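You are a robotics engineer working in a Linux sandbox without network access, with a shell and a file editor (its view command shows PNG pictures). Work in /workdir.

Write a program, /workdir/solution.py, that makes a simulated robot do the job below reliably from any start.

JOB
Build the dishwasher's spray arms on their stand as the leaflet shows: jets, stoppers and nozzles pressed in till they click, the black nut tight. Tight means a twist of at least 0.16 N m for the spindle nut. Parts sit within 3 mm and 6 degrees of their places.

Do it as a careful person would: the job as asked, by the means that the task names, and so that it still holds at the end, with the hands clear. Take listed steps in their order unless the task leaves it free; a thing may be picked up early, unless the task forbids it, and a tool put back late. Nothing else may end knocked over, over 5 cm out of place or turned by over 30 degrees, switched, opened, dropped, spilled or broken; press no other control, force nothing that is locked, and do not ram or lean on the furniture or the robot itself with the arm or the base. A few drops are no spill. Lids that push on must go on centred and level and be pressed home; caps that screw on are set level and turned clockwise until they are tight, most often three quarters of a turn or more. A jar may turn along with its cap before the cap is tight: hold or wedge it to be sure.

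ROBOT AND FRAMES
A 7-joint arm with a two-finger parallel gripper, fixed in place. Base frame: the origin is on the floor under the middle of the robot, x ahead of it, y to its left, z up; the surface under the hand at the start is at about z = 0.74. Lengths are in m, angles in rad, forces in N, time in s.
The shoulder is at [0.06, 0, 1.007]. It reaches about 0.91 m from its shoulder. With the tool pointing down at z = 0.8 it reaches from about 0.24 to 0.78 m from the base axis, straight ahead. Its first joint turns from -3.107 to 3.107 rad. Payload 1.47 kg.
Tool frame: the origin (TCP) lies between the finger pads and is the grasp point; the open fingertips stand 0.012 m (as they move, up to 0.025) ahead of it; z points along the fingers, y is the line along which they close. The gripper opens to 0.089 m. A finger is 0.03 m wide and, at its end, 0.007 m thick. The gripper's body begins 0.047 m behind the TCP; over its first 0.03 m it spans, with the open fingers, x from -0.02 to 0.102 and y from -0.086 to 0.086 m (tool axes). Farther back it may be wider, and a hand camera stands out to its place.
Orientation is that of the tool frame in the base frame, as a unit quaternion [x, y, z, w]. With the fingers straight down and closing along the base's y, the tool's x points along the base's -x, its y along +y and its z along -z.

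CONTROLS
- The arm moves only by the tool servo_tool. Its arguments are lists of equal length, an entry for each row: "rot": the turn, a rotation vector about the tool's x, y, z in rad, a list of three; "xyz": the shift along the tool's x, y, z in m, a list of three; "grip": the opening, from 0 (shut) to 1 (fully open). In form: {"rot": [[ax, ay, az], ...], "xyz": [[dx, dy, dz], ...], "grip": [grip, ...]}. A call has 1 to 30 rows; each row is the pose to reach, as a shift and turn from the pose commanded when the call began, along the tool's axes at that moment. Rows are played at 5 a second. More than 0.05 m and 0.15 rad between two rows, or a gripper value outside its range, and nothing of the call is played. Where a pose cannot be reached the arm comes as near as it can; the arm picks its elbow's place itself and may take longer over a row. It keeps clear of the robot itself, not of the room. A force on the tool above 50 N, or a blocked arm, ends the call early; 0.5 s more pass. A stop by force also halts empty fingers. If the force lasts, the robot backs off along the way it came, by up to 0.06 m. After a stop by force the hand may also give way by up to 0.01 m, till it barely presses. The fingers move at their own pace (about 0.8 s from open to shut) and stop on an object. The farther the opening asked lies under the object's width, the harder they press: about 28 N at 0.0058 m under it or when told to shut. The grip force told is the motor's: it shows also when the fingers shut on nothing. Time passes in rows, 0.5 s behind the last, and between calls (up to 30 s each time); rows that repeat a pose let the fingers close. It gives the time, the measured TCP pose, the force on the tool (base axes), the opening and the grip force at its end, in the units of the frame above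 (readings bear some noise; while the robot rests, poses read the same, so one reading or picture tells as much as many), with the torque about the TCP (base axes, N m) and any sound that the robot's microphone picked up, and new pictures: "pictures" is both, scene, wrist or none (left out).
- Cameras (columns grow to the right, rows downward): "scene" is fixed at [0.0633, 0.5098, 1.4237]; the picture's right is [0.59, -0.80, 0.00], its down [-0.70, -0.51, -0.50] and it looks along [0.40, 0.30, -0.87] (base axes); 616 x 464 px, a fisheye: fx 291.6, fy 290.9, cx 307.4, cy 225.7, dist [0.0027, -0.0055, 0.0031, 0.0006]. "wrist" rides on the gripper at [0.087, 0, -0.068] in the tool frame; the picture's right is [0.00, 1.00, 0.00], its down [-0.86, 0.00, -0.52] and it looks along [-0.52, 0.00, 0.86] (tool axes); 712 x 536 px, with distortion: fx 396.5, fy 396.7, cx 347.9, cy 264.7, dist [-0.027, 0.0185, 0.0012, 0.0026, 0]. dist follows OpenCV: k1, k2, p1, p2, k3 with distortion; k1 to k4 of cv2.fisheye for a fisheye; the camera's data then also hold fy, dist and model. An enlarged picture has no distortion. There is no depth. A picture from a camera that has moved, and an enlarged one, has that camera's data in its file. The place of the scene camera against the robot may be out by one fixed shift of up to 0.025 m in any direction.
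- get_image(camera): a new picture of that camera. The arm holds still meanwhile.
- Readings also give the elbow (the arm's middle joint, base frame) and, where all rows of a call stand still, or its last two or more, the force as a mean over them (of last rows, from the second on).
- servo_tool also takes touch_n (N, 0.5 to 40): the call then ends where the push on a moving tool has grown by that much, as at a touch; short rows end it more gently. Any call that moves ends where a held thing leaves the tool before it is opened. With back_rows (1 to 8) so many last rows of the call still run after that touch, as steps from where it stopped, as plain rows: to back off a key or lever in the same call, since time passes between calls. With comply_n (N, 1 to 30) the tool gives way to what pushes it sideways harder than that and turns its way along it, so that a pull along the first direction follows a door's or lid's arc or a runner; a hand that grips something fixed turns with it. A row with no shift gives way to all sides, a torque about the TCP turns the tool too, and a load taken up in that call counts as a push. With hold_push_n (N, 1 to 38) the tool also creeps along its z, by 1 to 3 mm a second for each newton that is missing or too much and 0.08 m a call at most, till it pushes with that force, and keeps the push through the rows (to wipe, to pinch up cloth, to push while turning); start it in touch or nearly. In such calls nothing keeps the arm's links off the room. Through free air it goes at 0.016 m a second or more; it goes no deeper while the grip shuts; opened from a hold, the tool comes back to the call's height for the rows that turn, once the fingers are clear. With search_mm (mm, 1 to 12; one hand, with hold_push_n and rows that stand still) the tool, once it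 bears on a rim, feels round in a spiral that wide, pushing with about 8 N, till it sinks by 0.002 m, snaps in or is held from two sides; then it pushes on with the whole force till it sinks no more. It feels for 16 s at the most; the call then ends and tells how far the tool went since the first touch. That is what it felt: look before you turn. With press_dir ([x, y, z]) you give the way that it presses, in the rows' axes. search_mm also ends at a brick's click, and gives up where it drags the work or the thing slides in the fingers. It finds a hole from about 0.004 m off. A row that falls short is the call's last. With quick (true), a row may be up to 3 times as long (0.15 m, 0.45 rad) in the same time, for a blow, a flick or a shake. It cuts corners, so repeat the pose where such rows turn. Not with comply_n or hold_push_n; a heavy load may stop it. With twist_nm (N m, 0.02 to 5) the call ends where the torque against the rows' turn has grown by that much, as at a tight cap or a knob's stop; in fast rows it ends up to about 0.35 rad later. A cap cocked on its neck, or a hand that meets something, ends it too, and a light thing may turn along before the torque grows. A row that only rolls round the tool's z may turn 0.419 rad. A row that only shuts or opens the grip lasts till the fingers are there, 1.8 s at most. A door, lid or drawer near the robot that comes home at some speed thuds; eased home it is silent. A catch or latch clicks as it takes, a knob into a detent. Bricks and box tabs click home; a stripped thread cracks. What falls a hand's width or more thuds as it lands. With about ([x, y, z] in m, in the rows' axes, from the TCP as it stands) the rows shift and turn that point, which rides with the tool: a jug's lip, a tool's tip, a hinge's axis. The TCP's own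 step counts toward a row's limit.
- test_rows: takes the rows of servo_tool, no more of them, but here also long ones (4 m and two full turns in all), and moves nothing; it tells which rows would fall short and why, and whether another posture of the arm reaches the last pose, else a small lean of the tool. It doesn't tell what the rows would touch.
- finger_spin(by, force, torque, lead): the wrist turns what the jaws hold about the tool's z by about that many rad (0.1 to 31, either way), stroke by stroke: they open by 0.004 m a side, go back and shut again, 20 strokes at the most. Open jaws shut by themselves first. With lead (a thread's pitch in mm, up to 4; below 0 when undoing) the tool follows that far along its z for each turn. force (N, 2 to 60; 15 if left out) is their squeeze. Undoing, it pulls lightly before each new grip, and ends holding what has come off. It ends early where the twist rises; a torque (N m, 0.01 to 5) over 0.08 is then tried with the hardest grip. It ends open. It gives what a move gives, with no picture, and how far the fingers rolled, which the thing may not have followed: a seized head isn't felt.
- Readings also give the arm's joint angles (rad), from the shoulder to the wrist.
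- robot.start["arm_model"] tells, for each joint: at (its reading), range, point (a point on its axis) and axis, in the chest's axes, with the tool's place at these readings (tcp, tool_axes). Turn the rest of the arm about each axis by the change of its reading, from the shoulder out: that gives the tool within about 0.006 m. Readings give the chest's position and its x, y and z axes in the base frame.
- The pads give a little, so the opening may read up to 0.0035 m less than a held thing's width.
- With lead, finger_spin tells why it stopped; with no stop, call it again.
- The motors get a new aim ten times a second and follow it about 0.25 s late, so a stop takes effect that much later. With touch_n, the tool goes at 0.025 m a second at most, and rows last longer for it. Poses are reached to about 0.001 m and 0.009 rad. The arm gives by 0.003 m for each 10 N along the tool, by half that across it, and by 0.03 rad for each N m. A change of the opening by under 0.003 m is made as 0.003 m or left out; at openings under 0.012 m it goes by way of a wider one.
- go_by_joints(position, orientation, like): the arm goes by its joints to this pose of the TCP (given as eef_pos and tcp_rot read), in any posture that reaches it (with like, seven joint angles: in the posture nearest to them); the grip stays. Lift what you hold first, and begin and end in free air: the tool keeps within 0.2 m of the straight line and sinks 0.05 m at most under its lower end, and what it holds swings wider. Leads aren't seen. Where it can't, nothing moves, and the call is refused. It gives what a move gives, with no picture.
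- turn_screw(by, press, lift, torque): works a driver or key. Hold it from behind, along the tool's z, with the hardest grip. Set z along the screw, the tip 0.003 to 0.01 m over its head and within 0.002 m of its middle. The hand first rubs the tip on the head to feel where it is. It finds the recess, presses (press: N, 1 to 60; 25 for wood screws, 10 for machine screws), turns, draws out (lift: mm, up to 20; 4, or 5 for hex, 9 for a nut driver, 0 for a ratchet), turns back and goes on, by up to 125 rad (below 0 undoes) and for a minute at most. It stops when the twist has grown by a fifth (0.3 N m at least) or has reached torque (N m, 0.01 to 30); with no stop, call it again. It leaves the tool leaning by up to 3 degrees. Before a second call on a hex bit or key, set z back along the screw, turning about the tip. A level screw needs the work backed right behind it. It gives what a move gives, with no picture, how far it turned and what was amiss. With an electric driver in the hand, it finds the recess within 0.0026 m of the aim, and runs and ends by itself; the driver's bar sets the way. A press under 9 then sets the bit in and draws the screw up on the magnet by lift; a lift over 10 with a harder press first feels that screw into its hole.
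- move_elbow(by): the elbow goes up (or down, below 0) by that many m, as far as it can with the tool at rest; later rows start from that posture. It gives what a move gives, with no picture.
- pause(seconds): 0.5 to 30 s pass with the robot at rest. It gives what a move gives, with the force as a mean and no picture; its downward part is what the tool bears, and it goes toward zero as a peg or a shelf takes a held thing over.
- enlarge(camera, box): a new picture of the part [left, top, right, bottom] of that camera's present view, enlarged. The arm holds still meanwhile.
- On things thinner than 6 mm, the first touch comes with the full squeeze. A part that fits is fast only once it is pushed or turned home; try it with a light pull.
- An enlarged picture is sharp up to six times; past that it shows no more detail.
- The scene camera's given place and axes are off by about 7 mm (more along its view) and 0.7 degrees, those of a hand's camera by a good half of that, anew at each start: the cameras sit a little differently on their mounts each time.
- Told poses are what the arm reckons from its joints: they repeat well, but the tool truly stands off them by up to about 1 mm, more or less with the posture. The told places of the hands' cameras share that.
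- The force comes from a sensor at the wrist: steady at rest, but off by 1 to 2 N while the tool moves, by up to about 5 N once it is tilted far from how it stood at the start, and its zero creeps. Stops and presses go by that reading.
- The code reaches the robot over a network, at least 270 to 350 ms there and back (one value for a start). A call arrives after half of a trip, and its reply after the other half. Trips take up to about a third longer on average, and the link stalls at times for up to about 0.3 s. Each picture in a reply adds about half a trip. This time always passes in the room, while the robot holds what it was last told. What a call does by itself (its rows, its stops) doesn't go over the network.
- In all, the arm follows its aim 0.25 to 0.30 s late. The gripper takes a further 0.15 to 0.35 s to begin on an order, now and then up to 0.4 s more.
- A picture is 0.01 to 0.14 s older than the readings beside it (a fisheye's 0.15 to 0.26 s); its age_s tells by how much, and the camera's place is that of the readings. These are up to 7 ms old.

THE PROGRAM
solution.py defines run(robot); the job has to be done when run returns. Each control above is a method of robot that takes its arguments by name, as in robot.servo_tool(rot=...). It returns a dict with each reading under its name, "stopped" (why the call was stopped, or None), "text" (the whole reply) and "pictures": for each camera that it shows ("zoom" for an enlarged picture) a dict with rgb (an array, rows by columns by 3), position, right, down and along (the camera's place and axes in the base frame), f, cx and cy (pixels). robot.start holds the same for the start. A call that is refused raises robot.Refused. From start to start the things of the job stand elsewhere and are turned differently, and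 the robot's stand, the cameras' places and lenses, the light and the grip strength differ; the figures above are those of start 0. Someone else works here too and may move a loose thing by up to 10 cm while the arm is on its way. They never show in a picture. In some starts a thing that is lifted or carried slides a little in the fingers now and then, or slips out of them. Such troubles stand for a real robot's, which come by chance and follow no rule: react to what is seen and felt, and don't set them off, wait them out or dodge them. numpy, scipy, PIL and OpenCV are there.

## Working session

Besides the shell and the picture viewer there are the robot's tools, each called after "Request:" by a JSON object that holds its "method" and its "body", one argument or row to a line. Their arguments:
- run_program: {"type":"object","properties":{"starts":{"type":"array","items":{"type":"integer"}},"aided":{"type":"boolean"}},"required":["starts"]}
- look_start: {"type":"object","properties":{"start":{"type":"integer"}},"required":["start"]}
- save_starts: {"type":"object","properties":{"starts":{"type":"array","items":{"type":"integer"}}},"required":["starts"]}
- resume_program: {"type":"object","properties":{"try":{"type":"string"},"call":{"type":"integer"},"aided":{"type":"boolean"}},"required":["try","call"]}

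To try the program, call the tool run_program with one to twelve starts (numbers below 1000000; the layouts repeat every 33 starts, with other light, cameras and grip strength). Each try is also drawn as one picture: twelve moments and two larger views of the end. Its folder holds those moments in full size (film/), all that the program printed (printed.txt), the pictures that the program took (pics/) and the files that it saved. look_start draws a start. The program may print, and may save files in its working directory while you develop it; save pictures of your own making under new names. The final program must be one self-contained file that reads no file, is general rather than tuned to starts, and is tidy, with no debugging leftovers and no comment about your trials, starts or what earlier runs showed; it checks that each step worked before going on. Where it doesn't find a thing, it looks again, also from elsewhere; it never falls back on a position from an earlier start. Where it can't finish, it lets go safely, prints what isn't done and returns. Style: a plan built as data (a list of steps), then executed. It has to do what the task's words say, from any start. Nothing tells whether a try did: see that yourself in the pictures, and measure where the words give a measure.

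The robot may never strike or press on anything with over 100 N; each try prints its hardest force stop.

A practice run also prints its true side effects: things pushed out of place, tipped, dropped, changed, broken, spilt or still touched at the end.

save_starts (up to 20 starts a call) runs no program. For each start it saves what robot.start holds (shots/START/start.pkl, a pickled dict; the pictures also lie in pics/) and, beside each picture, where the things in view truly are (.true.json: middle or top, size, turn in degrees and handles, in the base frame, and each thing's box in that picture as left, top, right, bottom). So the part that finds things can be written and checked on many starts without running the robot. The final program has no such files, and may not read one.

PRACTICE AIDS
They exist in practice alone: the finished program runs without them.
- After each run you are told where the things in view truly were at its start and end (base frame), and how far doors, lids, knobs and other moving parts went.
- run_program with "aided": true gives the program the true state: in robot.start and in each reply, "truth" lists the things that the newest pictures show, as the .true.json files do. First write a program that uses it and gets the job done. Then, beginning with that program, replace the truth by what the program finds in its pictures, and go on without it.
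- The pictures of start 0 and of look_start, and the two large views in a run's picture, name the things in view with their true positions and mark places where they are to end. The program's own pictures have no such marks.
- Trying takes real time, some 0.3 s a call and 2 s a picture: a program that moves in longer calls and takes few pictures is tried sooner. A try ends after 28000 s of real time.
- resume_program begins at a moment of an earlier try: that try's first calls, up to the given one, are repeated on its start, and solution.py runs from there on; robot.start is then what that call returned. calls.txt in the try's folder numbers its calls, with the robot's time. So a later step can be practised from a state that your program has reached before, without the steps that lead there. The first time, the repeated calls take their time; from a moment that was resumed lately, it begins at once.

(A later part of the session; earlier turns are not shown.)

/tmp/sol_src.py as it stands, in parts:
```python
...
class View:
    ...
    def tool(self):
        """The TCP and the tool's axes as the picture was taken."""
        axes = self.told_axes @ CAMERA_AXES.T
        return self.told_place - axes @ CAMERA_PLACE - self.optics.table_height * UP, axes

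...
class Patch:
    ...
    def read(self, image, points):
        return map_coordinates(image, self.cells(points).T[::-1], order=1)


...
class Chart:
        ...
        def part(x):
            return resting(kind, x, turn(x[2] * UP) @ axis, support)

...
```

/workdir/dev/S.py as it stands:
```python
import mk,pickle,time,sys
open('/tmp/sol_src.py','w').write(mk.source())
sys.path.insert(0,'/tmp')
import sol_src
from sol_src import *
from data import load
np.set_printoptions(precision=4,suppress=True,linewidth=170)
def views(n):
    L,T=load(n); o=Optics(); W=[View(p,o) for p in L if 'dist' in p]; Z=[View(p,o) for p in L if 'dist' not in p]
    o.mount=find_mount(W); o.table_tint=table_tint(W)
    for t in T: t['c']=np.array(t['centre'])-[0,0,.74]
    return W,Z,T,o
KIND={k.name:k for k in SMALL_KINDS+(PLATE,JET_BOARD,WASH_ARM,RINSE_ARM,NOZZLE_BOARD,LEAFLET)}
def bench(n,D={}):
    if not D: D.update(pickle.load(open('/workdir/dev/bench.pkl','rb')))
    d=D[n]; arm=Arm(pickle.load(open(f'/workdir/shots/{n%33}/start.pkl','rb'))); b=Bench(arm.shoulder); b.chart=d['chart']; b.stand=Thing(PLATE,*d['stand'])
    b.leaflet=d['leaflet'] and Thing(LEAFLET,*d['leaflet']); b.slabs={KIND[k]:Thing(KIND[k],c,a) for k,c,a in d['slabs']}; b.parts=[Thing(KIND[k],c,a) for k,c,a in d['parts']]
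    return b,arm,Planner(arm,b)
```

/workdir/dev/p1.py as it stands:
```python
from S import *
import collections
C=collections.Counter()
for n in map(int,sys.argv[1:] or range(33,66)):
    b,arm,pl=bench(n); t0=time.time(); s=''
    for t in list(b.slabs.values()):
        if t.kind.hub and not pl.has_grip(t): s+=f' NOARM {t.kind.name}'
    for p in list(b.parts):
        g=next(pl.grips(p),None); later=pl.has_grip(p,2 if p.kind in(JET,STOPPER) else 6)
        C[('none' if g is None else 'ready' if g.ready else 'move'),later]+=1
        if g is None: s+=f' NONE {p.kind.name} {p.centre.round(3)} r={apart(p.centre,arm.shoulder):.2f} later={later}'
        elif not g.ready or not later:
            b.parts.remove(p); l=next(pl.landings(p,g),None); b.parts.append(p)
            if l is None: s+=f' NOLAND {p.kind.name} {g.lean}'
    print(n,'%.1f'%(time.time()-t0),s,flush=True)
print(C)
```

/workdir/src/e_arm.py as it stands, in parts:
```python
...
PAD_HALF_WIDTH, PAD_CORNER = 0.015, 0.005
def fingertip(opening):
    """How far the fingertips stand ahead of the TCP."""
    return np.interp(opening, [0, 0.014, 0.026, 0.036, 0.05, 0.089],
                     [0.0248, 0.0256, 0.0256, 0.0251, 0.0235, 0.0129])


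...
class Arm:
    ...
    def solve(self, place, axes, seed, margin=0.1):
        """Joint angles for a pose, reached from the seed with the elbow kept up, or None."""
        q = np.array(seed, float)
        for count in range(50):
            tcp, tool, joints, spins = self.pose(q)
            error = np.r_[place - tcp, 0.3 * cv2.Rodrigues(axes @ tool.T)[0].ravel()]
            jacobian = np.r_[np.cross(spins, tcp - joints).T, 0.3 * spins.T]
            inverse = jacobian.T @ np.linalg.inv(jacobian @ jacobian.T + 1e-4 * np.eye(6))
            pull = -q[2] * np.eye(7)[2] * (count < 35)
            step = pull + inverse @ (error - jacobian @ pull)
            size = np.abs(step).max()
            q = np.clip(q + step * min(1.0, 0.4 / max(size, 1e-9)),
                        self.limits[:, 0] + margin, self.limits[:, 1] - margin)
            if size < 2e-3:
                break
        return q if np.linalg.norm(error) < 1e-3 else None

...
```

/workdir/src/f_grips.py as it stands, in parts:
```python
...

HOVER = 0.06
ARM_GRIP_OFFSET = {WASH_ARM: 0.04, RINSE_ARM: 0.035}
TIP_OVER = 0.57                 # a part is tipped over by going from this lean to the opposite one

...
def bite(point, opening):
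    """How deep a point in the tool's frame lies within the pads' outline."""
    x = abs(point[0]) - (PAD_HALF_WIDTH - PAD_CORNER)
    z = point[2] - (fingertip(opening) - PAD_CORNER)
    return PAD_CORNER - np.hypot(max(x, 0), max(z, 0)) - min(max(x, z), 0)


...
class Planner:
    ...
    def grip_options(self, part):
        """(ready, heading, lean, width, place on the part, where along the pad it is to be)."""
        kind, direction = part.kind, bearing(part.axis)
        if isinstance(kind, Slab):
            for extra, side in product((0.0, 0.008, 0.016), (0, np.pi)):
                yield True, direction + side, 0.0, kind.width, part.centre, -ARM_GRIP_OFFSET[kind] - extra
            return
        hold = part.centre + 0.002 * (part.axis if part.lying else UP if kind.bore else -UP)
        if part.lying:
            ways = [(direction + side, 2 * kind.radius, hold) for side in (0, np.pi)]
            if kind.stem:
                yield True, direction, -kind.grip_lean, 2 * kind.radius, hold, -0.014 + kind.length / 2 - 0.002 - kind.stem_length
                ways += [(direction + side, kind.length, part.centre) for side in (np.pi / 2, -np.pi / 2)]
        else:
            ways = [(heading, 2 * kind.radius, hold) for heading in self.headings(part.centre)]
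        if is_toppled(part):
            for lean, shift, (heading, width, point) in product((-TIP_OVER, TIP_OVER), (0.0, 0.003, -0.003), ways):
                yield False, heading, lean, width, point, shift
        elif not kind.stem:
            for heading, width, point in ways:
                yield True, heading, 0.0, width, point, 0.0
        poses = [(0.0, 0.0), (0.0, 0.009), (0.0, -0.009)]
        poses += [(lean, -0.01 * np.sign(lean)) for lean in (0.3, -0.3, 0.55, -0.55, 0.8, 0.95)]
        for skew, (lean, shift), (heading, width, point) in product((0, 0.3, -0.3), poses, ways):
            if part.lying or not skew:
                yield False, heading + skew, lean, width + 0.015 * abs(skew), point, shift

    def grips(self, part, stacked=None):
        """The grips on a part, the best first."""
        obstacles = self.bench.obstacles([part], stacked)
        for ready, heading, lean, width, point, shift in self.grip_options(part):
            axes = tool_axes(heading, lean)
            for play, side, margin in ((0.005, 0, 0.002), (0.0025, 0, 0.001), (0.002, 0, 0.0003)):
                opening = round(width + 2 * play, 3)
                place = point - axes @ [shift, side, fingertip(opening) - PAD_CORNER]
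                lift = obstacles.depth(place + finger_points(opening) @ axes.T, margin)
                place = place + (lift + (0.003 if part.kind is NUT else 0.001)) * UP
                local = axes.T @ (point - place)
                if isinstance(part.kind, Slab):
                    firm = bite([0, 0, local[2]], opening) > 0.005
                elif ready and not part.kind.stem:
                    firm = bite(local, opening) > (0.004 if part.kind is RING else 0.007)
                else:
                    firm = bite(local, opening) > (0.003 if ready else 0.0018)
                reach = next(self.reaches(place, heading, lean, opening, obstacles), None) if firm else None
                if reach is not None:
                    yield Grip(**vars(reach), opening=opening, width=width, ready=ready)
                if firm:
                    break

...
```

```bash
cd /workdir/src; python3 - <<'E'
f='f_grips.py'; s=open(f).read()
s=s.replace('''                yield True, direction, -kind.grip_lean, 2 * kind.radius, hold, -0.014 + kind.length / 2 - 0.002 - kind.stem_length
''','''                edge = part.centre + (kind.stem_length + SHOULDER_GAP - kind.length / 2) * part.axis
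                yield True, direction, -kind.grip_lean, 2 * kind.radius, edge, -PAD_HALF_WIDTH
''')
s=s.replace('''                if isinstance(part.kind, Slab):
                    firm = bite([0, 0, local[2]], opening) > 0.005
                elif ready and not part.kind.stem:
                    firm = bite(local, opening) > (0.004 if part.kind is RING else 0.007)
                else:
                    firm = bite(local, opening) > (0.003 if ready else 0.0018)
''','''                if ready:
                    firm = fingertip(opening) - local[2] > (0.0027 if part.lying or part.kind is RING else 0.006)
                else:
                    firm = bite(local, opening) > 0.0018
''')
s=s.replace("HOVER = 0.06\n","HOVER = 0.06\nSHOULDER_GAP = 0.003            # how much of a peg's head stays below the pads\n")
s=s.replace('''            for play, side, margin in ((0.005, 0, 0.002), (0.0025, 0, 0.001), (0.002, 0, 0.0003)):''','''            for play, margin in ((0.005, 0.002), (0.0025, 0.001), (0.002, 0.0003)):''').replace("[shift, side, fingertip","[shift, 0.0, fingertip")
open(f,'w').write(s)
f='e_arm.py'; s=open(f).read()
s=s.replace('''            jacobian = np.r_[np.cross(spins, tcp - joints).T, 0.3 * spins.T]
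''','''            (a, b, c), (x, y, z) = spins.T, (tcp - joints).T
            jacobian = np.array([b * z - c * y, c * x - a * z, a * y - b * x, 0.3 * a, 0.3 * b, 0.3 * c])
''').replace("error = np.r_[place - tcp, 0.3 * cv2.Rodrigues(axes @ tool.T)[0].ravel()]","error = np.append(place - tcp, 0.3 * cv2.Rodrigues(axes @ tool.T)[0])")
open(f,'w').write(s)
E
cd ../dev; export OMP_NUM_THREADS=1; timeout 500 python3 p1.py > /tmp/p1.txt; awk 'NF>2 || $2>10' /tmp/p1.txt | cut -c1-250
```

```text
33 4.7  NOLAND spindle nut 0.0
34 4.6  NOLAND spindle nut 0.0 NONE nozzle [ 0.624 -0.005  0.015] r=0.56 later=False
35 4.1  NOLAND spindle nut 0.0
36 3.8  NOLAND spindle nut 0.0
37 5.5  NOLAND spindle nut 0.0
38 4.4  NOLAND spindle nut 0.0
39 3.4  NOLAND spindle nut 0.8
40 4.9  NOLAND spindle nut 0.0
41 4.6  NOARM wash arm NOLAND spindle nut 0.0
42 4.2  NOLAND spindle nut 0.0
43 4.4  NOLAND spindle nut 0.0 NONE nozzle [0.845 0.233 0.007] r=0.82 later=False
44 5.2  NOLAND spindle nut 0.0
45 4.7  NOLAND spindle nut 0.0
46 4.4  NOLAND spindle nut 0.0
47 4.3  NOLAND spindle nut 0.3 NONE jet [0.43  0.311 0.016] r=0.48 later=False
48 3.8  NOLAND spindle nut 0.55
49 4.2  NONE nozzle [ 0.541 -0.27   0.015] r=0.55 later=False NOLAND spindle nut 0.55
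50 4.6  NOLAND spindle nut 0.0
51 4.4  NOLAND spindle nut 0.3
53 3.7  NOLAND spindle nut 0.0
54 4.0  NOLAND spindle nut 0.0 NONE jet [0.364 0.179 0.008] r=0.35 later=False
55 4.4  NOLAND spindle nut 0.0
56 4.6  NOLAND spindle nut 0.0
57 6.5  NOARM wash arm NOLAND spindle nut 0.0
58 5.6  NOLAND spindle nut 0.0
59 5.3  NOLAND spindle nut 0.0
60 4.4  NONE nozzle [0.528 0.218 0.015] r=0.52 later=False NOLAND spindle nut 0.0
61 3.8  NOLAND spindle nut 0.0
62 4.9  NOLAND spindle nut 0.0 NONE jet [0.543 0.553 0.008] r=0.73 later=False
63 4.2  NOLAND spindle nut 0.0
64 4.3  NOLAND spindle nut 0.0
65 4.4  NOLAND spindle nut 0.0
Counter({('ready', True): 299, ('move', True): 173, ('move', False): 24, ('ready', False): 21, ('none', False): 7})
```

```bash
cd /workdir; wc -l src/*.py; cat src/a_base.py src/b_view.py
```

```text
  143 src/a_base.py
  311 src/b_view.py
  242 src/c_find.py
  221 src/d_bench.py
  191 src/e_arm.py
  196 src/f_grips.py
 1304 total
"""Builds the dishwasher's spray arms on their stand, in the order of the leaflet.

The job is a list of steps (see `make_plan`).  Each step finds its part with the hand's camera,
fits it and checks the result; a step that goes wrong is tried again from a fresh look.
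Lengths are in metres.  Places are in the base frame, but with heights counted from the table.
"""
from dataclasses import dataclass, field, replace
from functools import lru_cache
from itertools import islice, product

import cv2
import numpy as np
from scipy.ndimage import map_coordinates
from scipy.optimize import least_squares, minimize
from scipy.spatial.transform import Rotation

# ---------------------------------------------------------------------------------------------
# The parts and their places
# ---------------------------------------------------------------------------------------------


@dataclass(frozen=True)
class Round:
    """A turned part.  Pegs have a stem under the head; the others go over the spindle."""
    name: str
    colour: str
    radius: float
    length: float
    face: float                 # radius of the top face
    stem: float = 0.0           # radius of the stem
    stem_length: float = 0.0
    bore: float = 0.0
    grip_lean: float = 0.0      # how far the fingers lean off square to the part's axis


@dataclass(frozen=True)
class Slab:
    """A flat thing with a rectangular outline."""
    name: str
    length: float
    width: float
    height: float
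    hub: float = 0.0
    mouth: float = 0.0          # radius of the holes' chamfers
    holes: tuple = ()           # distances from the middle


JET = Round("jet", "blue", 0.0085, 0.024, 0.0062, 0.0045, 0.008, grip_lean=0.14)
STOPPER = replace(JET, name="stopper", colour="red")
NOZZLE = Round("nozzle", "brass", 0.007, 0.023, 0.005, 0.0035, 0.009, grip_lean=0.055)
RING = Round("bearing ring", "white", 0.016, 0.009, 0.016, bore=0.0065)
SPACER = Round("spacer", "orange", 0.013, 0.026, 0.013, bore=0.0065)
NUT = Round("spindle nut", "black", 0.0165, 0.019, 0.0141)
SMALL_KINDS = (JET, STOPPER, NOZZLE, SPACER, RING, NUT)

PLATE = Slab("stand", 0.38, 0.07, 0.008)
WASH_ARM = Slab("wash arm", 0.37, 0.036, 0.018, 0.024, 0.00655, (0.05, 0.09, 0.13, 0.17))
RINSE_ARM = Slab("rinse arm", 0.28, 0.02, 0.016, 0.017, 0.00505, (0.062, 0.122))
JET_BOARD = Slab("jet board", 0.194, 0.094, 0.014)
NOZZLE_BOARD = Slab("nozzle board", 0.094, 0.094, 0.014)
LEAFLET = Slab("leaflet", 0.42, 0.08, 0.27)

TABLE_HEIGHT = 0.74
BOSS_RADIUS, BOSS_TOP = 0.021, 0.030
SPINDLE_TOP = 0.122
WASH_SEAT, SPACER_SEAT, RINSE_SEAT, RING_SEAT, NUT_SEAT = 0.039, 0.057, 0.083, 0.099, 0.108
NUT_TORQUE = 0.16

UP = np.array([0.0, 0.0, 1.0])


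@dataclass(eq=False)
class Thing:
    """A part with its middle and its axis (a peg's points from the stem to the head)."""
    kind: object
    centre: np.ndarray
    axis: np.ndarray
    seen_from: float = 1.0

    @property
    def lying(self):
        return abs(self.axis[2]) < 0.7

    @property
    def across(self):
        return unit(np.cross(UP, self.axis))


class Mishap(Exception):
    """Something didn't go as meant; the step may be tried again."""


def unit(v):
    return np.asarray(v, float) / np.linalg.norm(v)


def turn(rotvec):
    return cv2.Rodrigues(np.asarray(rotvec, float))[0]


def rotvec(matrix):
    return Rotation.from_matrix(matrix).as_rotvec()


def level(angle):
    return np.array([np.cos(angle), np.sin(angle), 0.0])


def bearing(v):
    return np.arctan2(v[1], v[0])


def wrap(angle):
    return (angle + np.pi) % (2 * np.pi) - np.pi


def apart(a, b):
    """The level distance between two places."""
    return np.hypot(a[0] - b[0], a[1] - b[1])


def at_height(place, height):
    return np.array([place[0], place[1], height])


def tool_axes(heading, lean=0.0):
    """Fingers down with the camera toward `heading`, then swung that way by `lean`."""
    return turn(heading * UP) @ turn([0, -lean, 0]) @ np.diag([1.0, -1.0, -1.0])


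def circle(axis, count=24):
    """Unit vectors all round an axis."""
    u = unit(np.cross(axis, np.eye(3)[np.argmin(np.abs(axis))]))
    angles = np.arange(count)[:, None] * 2 * np.pi / count
    return np.cos(angles) * u + np.sin(angles) * np.cross(axis, u)


def grid(*axes):
    return np.stack(np.meshgrid(*axes, indexing="ij"), -1).reshape(-1, len(axes))


def span(low, high, step):
    return np.linspace(low, high, int(np.ceil((high - low) / step - 1e-9)) + 1)


# ---------------------------------------------------------------------------------------------
# Pictures
# ---------------------------------------------------------------------------------------------

CAMERA_PLACE = np.array([0.087, 0.0, -0.068])
CAMERA_AXES = np.array([[0, 1, 0], [-0.8565, 0, -0.5162], [-0.5162, 0, 0.8565]]).T
CAMERA_DOWN = 0.54              # the lean at which the camera looks straight down
NEUTRAL = np.array([0.16, 0.11])
HUES = {"blue": (95, 160, 0.58), "red": (-22, 20, 0.85), "orange": (-60, -22, 0.72),
        "brass": (-105, -60, 0.8)}


@dataclass
class Optics:
    """What is learnt about the hand's camera and the table while the program runs."""
    mount: np.ndarray = field(default_factory=lambda: np.zeros(6))
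    table_tint: np.ndarray = field(default_factory=lambda: np.zeros(3))
    table_height: float = TABLE_HEIGHT


class View:
    """A picture of the hand's camera, with the geometry to measure in it."""

    def __init__(self, picture, optics):
        self.picture, self.optics, self.rgb = picture, optics, picture["rgb"]
        self.focal = np.array([picture["f"], picture.get("fy", picture["f"])])
        self.middle = np.array([picture["cx"], picture["cy"]])
        self.dist = np.array(picture.get("dist", np.zeros(5)), float)
        u, _, v = np.linalg.svd(np.array([picture[k] for k in ("right", "down", "along")]).T)
        self.told_axes = u @ v
        self.told_place = np.array(picture["position"], float)

    @property
    def place(self):
        shift = self.told_axes @ self.optics.mount[:3]
        return self.told_place + shift - self.optics.table_height * UP

    @property
    def axes(self):
        return self.told_axes @ turn(self.optics.mount[3:])

    def project(self, points):
        v = (np.asarray(points) - self.place) @ self.axes
        depth = np.maximum(v[..., 2], 1e-3)
        x, y = np.clip(v[..., 0] / depth, -2, 2), np.clip(v[..., 1] / depth, -2, 2)
        k1, k2, p1, p2, k3 = self.dist
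        r = x * x + y * y
        gain = 1 + r * (k1 + r * (k2 + r * k3))
        return self.middle + self.focal * np.stack(
            [x * gain + 2 * p1 * x * y + p2 * (r + 2 * x * x),
             y * gain + 2 * p2 * x * y + p1 * (r + 2 * y * y)], -1)

    def cast(self, points, height):
        """Where the rays through these points meet a level plane."""
        place = self.place
        rays = np.asarray(points) - place
        return place + rays * ((height - place[2]) / rays[..., 2:])

    def pixel_size(self, point):
        return np.linalg.norm(point - self.place) / self.focal[0]

    @property
    def tool(self):
        """The TCP and the tool's axes as the picture was taken."""
        axes = self.told_axes @ CAMERA_AXES.T
        return self.told_place - axes @ CAMERA_PLACE - self.optics.table_height * UP, axes

    def fingers(self):
        """The two fully open fingers, as convex shapes."""
        tcp, axes = self.tool
        return [tcp + grid([-0.021, 0.021], [side * 0.039, side * 0.064], [-0.05, 0.015]) @ axes.T
                for side in (-1, 1)]

    def clear_of(self, shapes):
        """The pixels that none of these convex shapes, nor a finger, covers."""
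        mask = np.ones(self.rgb.shape[:2], np.uint8)
        for points in self.fingers() + list(shapes):
            ahead = points[(points - self.place) @ self.axes[:, 2] > 0.01]
            if len(ahead):
                cv2.fillConvexPoly(mask, cv2.convexHull(self.project(ahead).astype(np.int32)), 0)
        return mask


def tint(rgb):
    """Red and blue against green, and the brightness, as logarithms."""
    log = np.log(rgb.astype(np.float32) + 8)
    return np.stack([log[..., 0] - log[..., 1], log[..., 2] - log[..., 1], log[..., 1]], -1)


def table_tint(views):
    """The commonest greenish colour in the pictures."""
    pixels = np.concatenate([tint(cv2.blur(v.rgb, (5, 5))[::5, ::5]).reshape(-1, 3) for v in views])
    pixels = pixels[pixels[:, 2] > 4]
    bins = span(-0.45, 0.05, 0.0125)
    counts = cv2.GaussianBlur(np.histogram2d(pixels[:, 0], pixels[:, 1], (bins, bins))[0], (0, 0), 1)
    i, j = np.unravel_index(np.argmax(counts * np.clip(-bins[1:, None], 0, 0.12)), counts.shape)
    near = np.linalg.norm(pixels[:, :2] - [bins[i], bins[j]], axis=1) < 0.05
    return np.median(pixels[near], axis=0) if near.any() else np.zeros(3)


class Patch:
    """A square of a level plane, to be laid over pictures."""

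    def __init__(self, centre, half, cell):
        self.centre, self.cell, self.half = np.array(centre, float), cell, int(half / cell)
        steps = np.arange(-self.half, self.half + 1) * cell
        x, y = np.meshgrid(steps, steps)
        self.points = self.centre + np.stack([x, y, 0 * x], -1)

    def cells(self, points):
        return (np.asarray(points)[..., :2] - self.centre[:2]) / self.cell + self.half

    def blank(self):
        return np.zeros(self.points.shape[:2], np.uint8)

    def fill(self, image, points, value=255):
        hull = cv2.convexHull(np.round(16 * self.cells(points)).astype(np.int32))
        return cv2.fillConvexPoly(image, hull, value, cv2.LINE_8, 4)

    def read(self, image, points):
        return map_coordinates(image, self.cells(points).T[::-1], order=1)


class Overlay(Patch):
    """A patch as one view shows it, with its colours told against the table's."""

    def __init__(self, view, centre, half, cell):
        super().__init__(centre, half, cell)
        self.view, self.pixels = view, view.project(self.points).astype(np.float32)
        blur = max(0.8, 0.5 * cell / view.pixel_size(at_height(view.place, 0)))
        rgb = cv2.remap(cv2.GaussianBlur(view.rgb, (0, 0), blur), self.pixels, None, cv2.INTER_LINEAR)
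        self.tints = tint(rgb) - view.optics.table_tint.astype(np.float32)

    def shown(self, hidden=()):
        return cv2.remap(self.view.clear_of(hidden), self.pixels, None, cv2.INTER_NEAREST) > 0


def ramp(x, low, high):
    return np.clip((x - low) / (high - low), 0, 1).astype(np.float32)


def not_table(tints):
    greyer = ramp(tints[..., :2] @ NEUTRAL / (NEUTRAL @ NEUTRAL), 0.48, 0.72)
    return np.maximum.reduce([greyer, ramp(np.abs(tints[..., 1]), 0.12, 0.25), ramp(tints[..., 2], 0.34, 0.42)])


def likeness(tints, colour):
    """How far each cell has the named colour, from 0 to 1."""
    a, b = tints[..., 0] - NEUTRAL[0], tints[..., 1] - NEUTRAL[1]
    strength = np.hypot(a, b)
    if colour in HUES:
        low, high, full = HUES[colour]
        hue = np.degrees(np.arctan2(b, a))
        return ramp(strength, 0.3 * full, 0.55 * full) * (hue > low) * (hue < high)
    light = ramp(tints[..., 2], -0.15, -0.02)
    return not_table(tints) * ramp(strength, 0.16, 0.11) * (light if colour == "white" else 1 - light)


def sample(image, pixels):
    flat = pixels.reshape(-1, 1, 2).astype(np.float32)
    rows = np.resize(flat, (-(-len(flat) // 1024), 1024, 2))
    values = cv2.remap(image, rows, None, cv2.INTER_LINEAR, borderMode=cv2.BORDER_REPLICATE)
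    return values.reshape(-1, *image.shape[2:])[:len(flat)].reshape(*pixels.shape[:-1], -1)


def outline_pixels(view, points, tangents):
    """Where the points of an outline show, and the outline's normals there."""
    pixels = view.project(points)
    along = view.project(points + 1e-4 * tangents) - pixels
    normals = along[..., ::-1] * [1, -1]
    return pixels, normals / np.linalg.norm(normals, axis=-1, keepdims=True)


def nearest_edges(image, pixels, normals, reach):
    """The strongest edge across each point of an outline, and how sure it is."""
    steps = np.linspace(-reach, reach, 41)
    profile = sample(image, pixels[:, None] + steps[:, None] * normals[:, None])
    slope = np.linalg.norm(np.gradient(profile, steps, axis=1), axis=2)
    peak = np.argmax(slope * np.exp(-0.5 * (steps / reach) ** 2), axis=1)
    top = slope[np.arange(len(peak)), peak]
    weight = np.clip(slope - 0.6 * top[:, None], 0, None) + 1e-9
    weight *= np.abs(steps - steps[peak, None]) < 2.5
    shift = weight @ steps / weight.sum(1)
    return pixels + shift[:, None] * normals, top / (top + 2.0) * (np.abs(steps[peak]) < reach)


def fit_outline(views, outline, spread, reaches, noise=0.6):
    """Fits outline(x) -> (points, tangents) to the pictures' edges; x is 0 give or take spread.

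    Returns x and the share of the outline that lies on an edge.
    """
    images = [cv2.GaussianBlur(v.rgb.astype(np.float32), (0, 0), 0.8) for v in views]
    spread = np.asarray(spread, float)
    x = np.zeros(len(spread))
    for reach in reaches:
        edges = []
        for view, image in zip(views, images):
            pixels, normals = outline_pixels(view, *outline(x))
            edges.append((normals, *nearest_edges(image, pixels, normals, reach)))

        def misfit(y):
            points = outline(y)[0]
            return np.concatenate([((view.project(points) - found) * normals).sum(1) / noise
                                   for view, (normals, found, _) in zip(views, edges)])

        sure = np.concatenate([e[2] for e in edges])
        soft = max(1.0, reach / noise / 6)
        for _ in range(3):
            weight = sure / np.sqrt(1 + (misfit(x) / soft) ** 2)
            x = least_squares(lambda y: np.r_[weight * misfit(y), y / spread], x,
                              x_scale=spread, max_nfev=4).x
    return x, np.mean((np.abs(misfit(x)) < 2) & (sure > 0.3))


class Edges:
    """The directions of a picture's edges, at the coarseness of `cell` about a point."""

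    def __init__(self, view, point, cell):
        self.view, self.scale = view, min(1.0, view.pixel_size(point) / cell)
        image = cv2.resize(view.rgb, None, fx=self.scale, fy=self.scale, interpolation=cv2.INTER_AREA)
        image = cv2.GaussianBlur(image.astype(np.float32), (0, 0), 1.0)
        gx, gy = cv2.Sobel(image, cv2.CV_32F, 1, 0), cv2.Sobel(image, cv2.CV_32F, 0, 1)
        xx, yy, xy = (gx * gx).sum(2), (gy * gy).sum(2), (gx * gy).sum(2)
        self.field = np.dstack([xx - yy, 2 * xy]) / (xx + yy + 30.0 ** 2)[..., None]

    def scores(self, outlines, tangents):
        """How well each of some like outlines runs along edges, from -1 to 1."""
        normals = outline_pixels(self.view, outlines.mean(0), tangents)[1]
        doubled = np.c_[normals[:, 0] ** 2 - normals[:, 1] ** 2, 2 * normals.prod(1)]
        pixels = (self.view.project(outlines) + 0.5) * self.scale - 0.5
        return (sample(self.field, pixels) * doubled).sum(2).mean(1)


def best_rim(view, centres, axes, radius, cell=0.0002):
    """Which of the given circles runs best along an edge: its score, centre and axis."""
    edges, best = Edges(view, centres.mean(0), cell), (-1.0, None, None)
    for axis in axes:
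        spokes = circle(axis, 32)
        scores = edges.scores(centres[:, None] + radius * spokes, np.cross(axis, spokes))
        if scores.max() > best[0]:
            best = (scores.max(), centres[np.argmax(scores)], axis)
    return best


def fit_rim(views, centre, axis, radius, shifts, tilts=()):
    """Fits a circle that may shift and tilt by about the given vectors."""
    shifts, tilts = np.reshape(shifts, (-1, 3)), np.reshape(tilts, (-1, 3))
    spokes = circle(axis, 72)
    tangents = np.cross(axis, spokes)

    def pose(x):
        return centre + x[:len(shifts)] @ shifts, turn(x[len(shifts):] @ tilts)

    def outline(x):
        middle, tilt = pose(x)
        return middle + radius * spokes @ tilt.T, tangents @ tilt.T

    reach = max(2.5, 0.0005 / views[-1].pixel_size(centre))
    x, share = fit_outline(views, outline, np.ones(len(shifts) + len(tilts)),
                           (reach, max(2.5, reach / 2), 2.5))
    middle, tilt = pose(x)
    return middle, tilt @ axis, share


def finger_outline():
    """Straight edges of the fully open fingers as the camera sees them, and their outward sides."""
    rows = []
    for s in (1, -1):
        rows += [((0.01569, s * 0.05243, z), (0, 0, 1), (0, s, 0)) for z in span(-0.0025, 0.0075, 0.0015)]
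        rows += [((0.01569, s * y, 0.01031), (0, 1, 0), (0, 0, 1)) for y in span(0.0486, 0.0514, 0.0007)]
        rows += [((x, s * 0.04517, 0.01118), (1, 0, 0), (0, -s, 0)) for x in span(-0.009, 0.009, 0.002)]
        rows += [((-0.01504, s * 0.04517, z), (0, 0, 1), (0, -s, 0)) for z in span(-0.012, 0.006, 0.0017)]
    return [np.array(column, float) for column in zip(*rows)]


def find_mount(views):
    """How the camera sits off its told place, from where the open fingers show in the pictures."""
    image = np.median([v.rgb[..., 1] for v in views], axis=0).astype(np.float32)
    optics = Optics(table_height=0.0)
    told = dict(zip(("right", "down", "along"), CAMERA_AXES.T), position=CAMERA_PLACE)
    view = View({**views[0].picture, **told}, optics)
    points, tangents, outward = finger_outline()
    spread = np.array([0.004, 0.004, 0.005, 0.006, 0.006, 0.006])

    def shown(mount):
        optics.mount = mount
        pixels, normals = outline_pixels(view, points, tangents)
        sides = np.sign(((view.project(points + 1e-3 * outward) - pixels) * normals).sum(1))
        return pixels, normals * sides[:, None]

    found, normals = shown(np.zeros(6))
    log = cv2.GaussianBlur(np.log(image + 5), (0, 0), 1.5)
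    shifts = grid(np.arange(-40, 41), np.arange(-40, 41))[:, None]
    for pixels, out in zip(np.split(found, 2), np.split(normals, 2)):
        contrast = sample(log, pixels + shifts + 2 * out) - sample(log, pixels + shifts - 2 * out)
        pixels += shifts[np.argmax(contrast.sum((1, 2)))]
    mount = least_squares(lambda m: np.r_[(shown(m)[0] - found).ravel(), m / spread],
                          np.zeros(6), x_scale=spread).x
    image = cv2.GaussianBlur(image, (0, 0), 0.7)
    for reach in (5, 3):
        pixels, normals = shown(mount)
        steps = span(-reach, reach, 0.25)
        slope = np.gradient(sample(image, pixels[:, None] + steps[:, None] * normals[:, None])[..., 0], axis=1)
        weight = np.clip(slope - 0.4 * slope.max(1, keepdims=True), 0, None) + 1e-9
        found = pixels + normals * (weight @ steps / weight.sum(1))[:, None]
        mount = least_squares(
            lambda m: np.r_[((shown(m)[0] - found) * normals).sum(1) / 0.15, m / spread],
            mount, x_scale=spread, loss="soft_l1").x
    return mount
```

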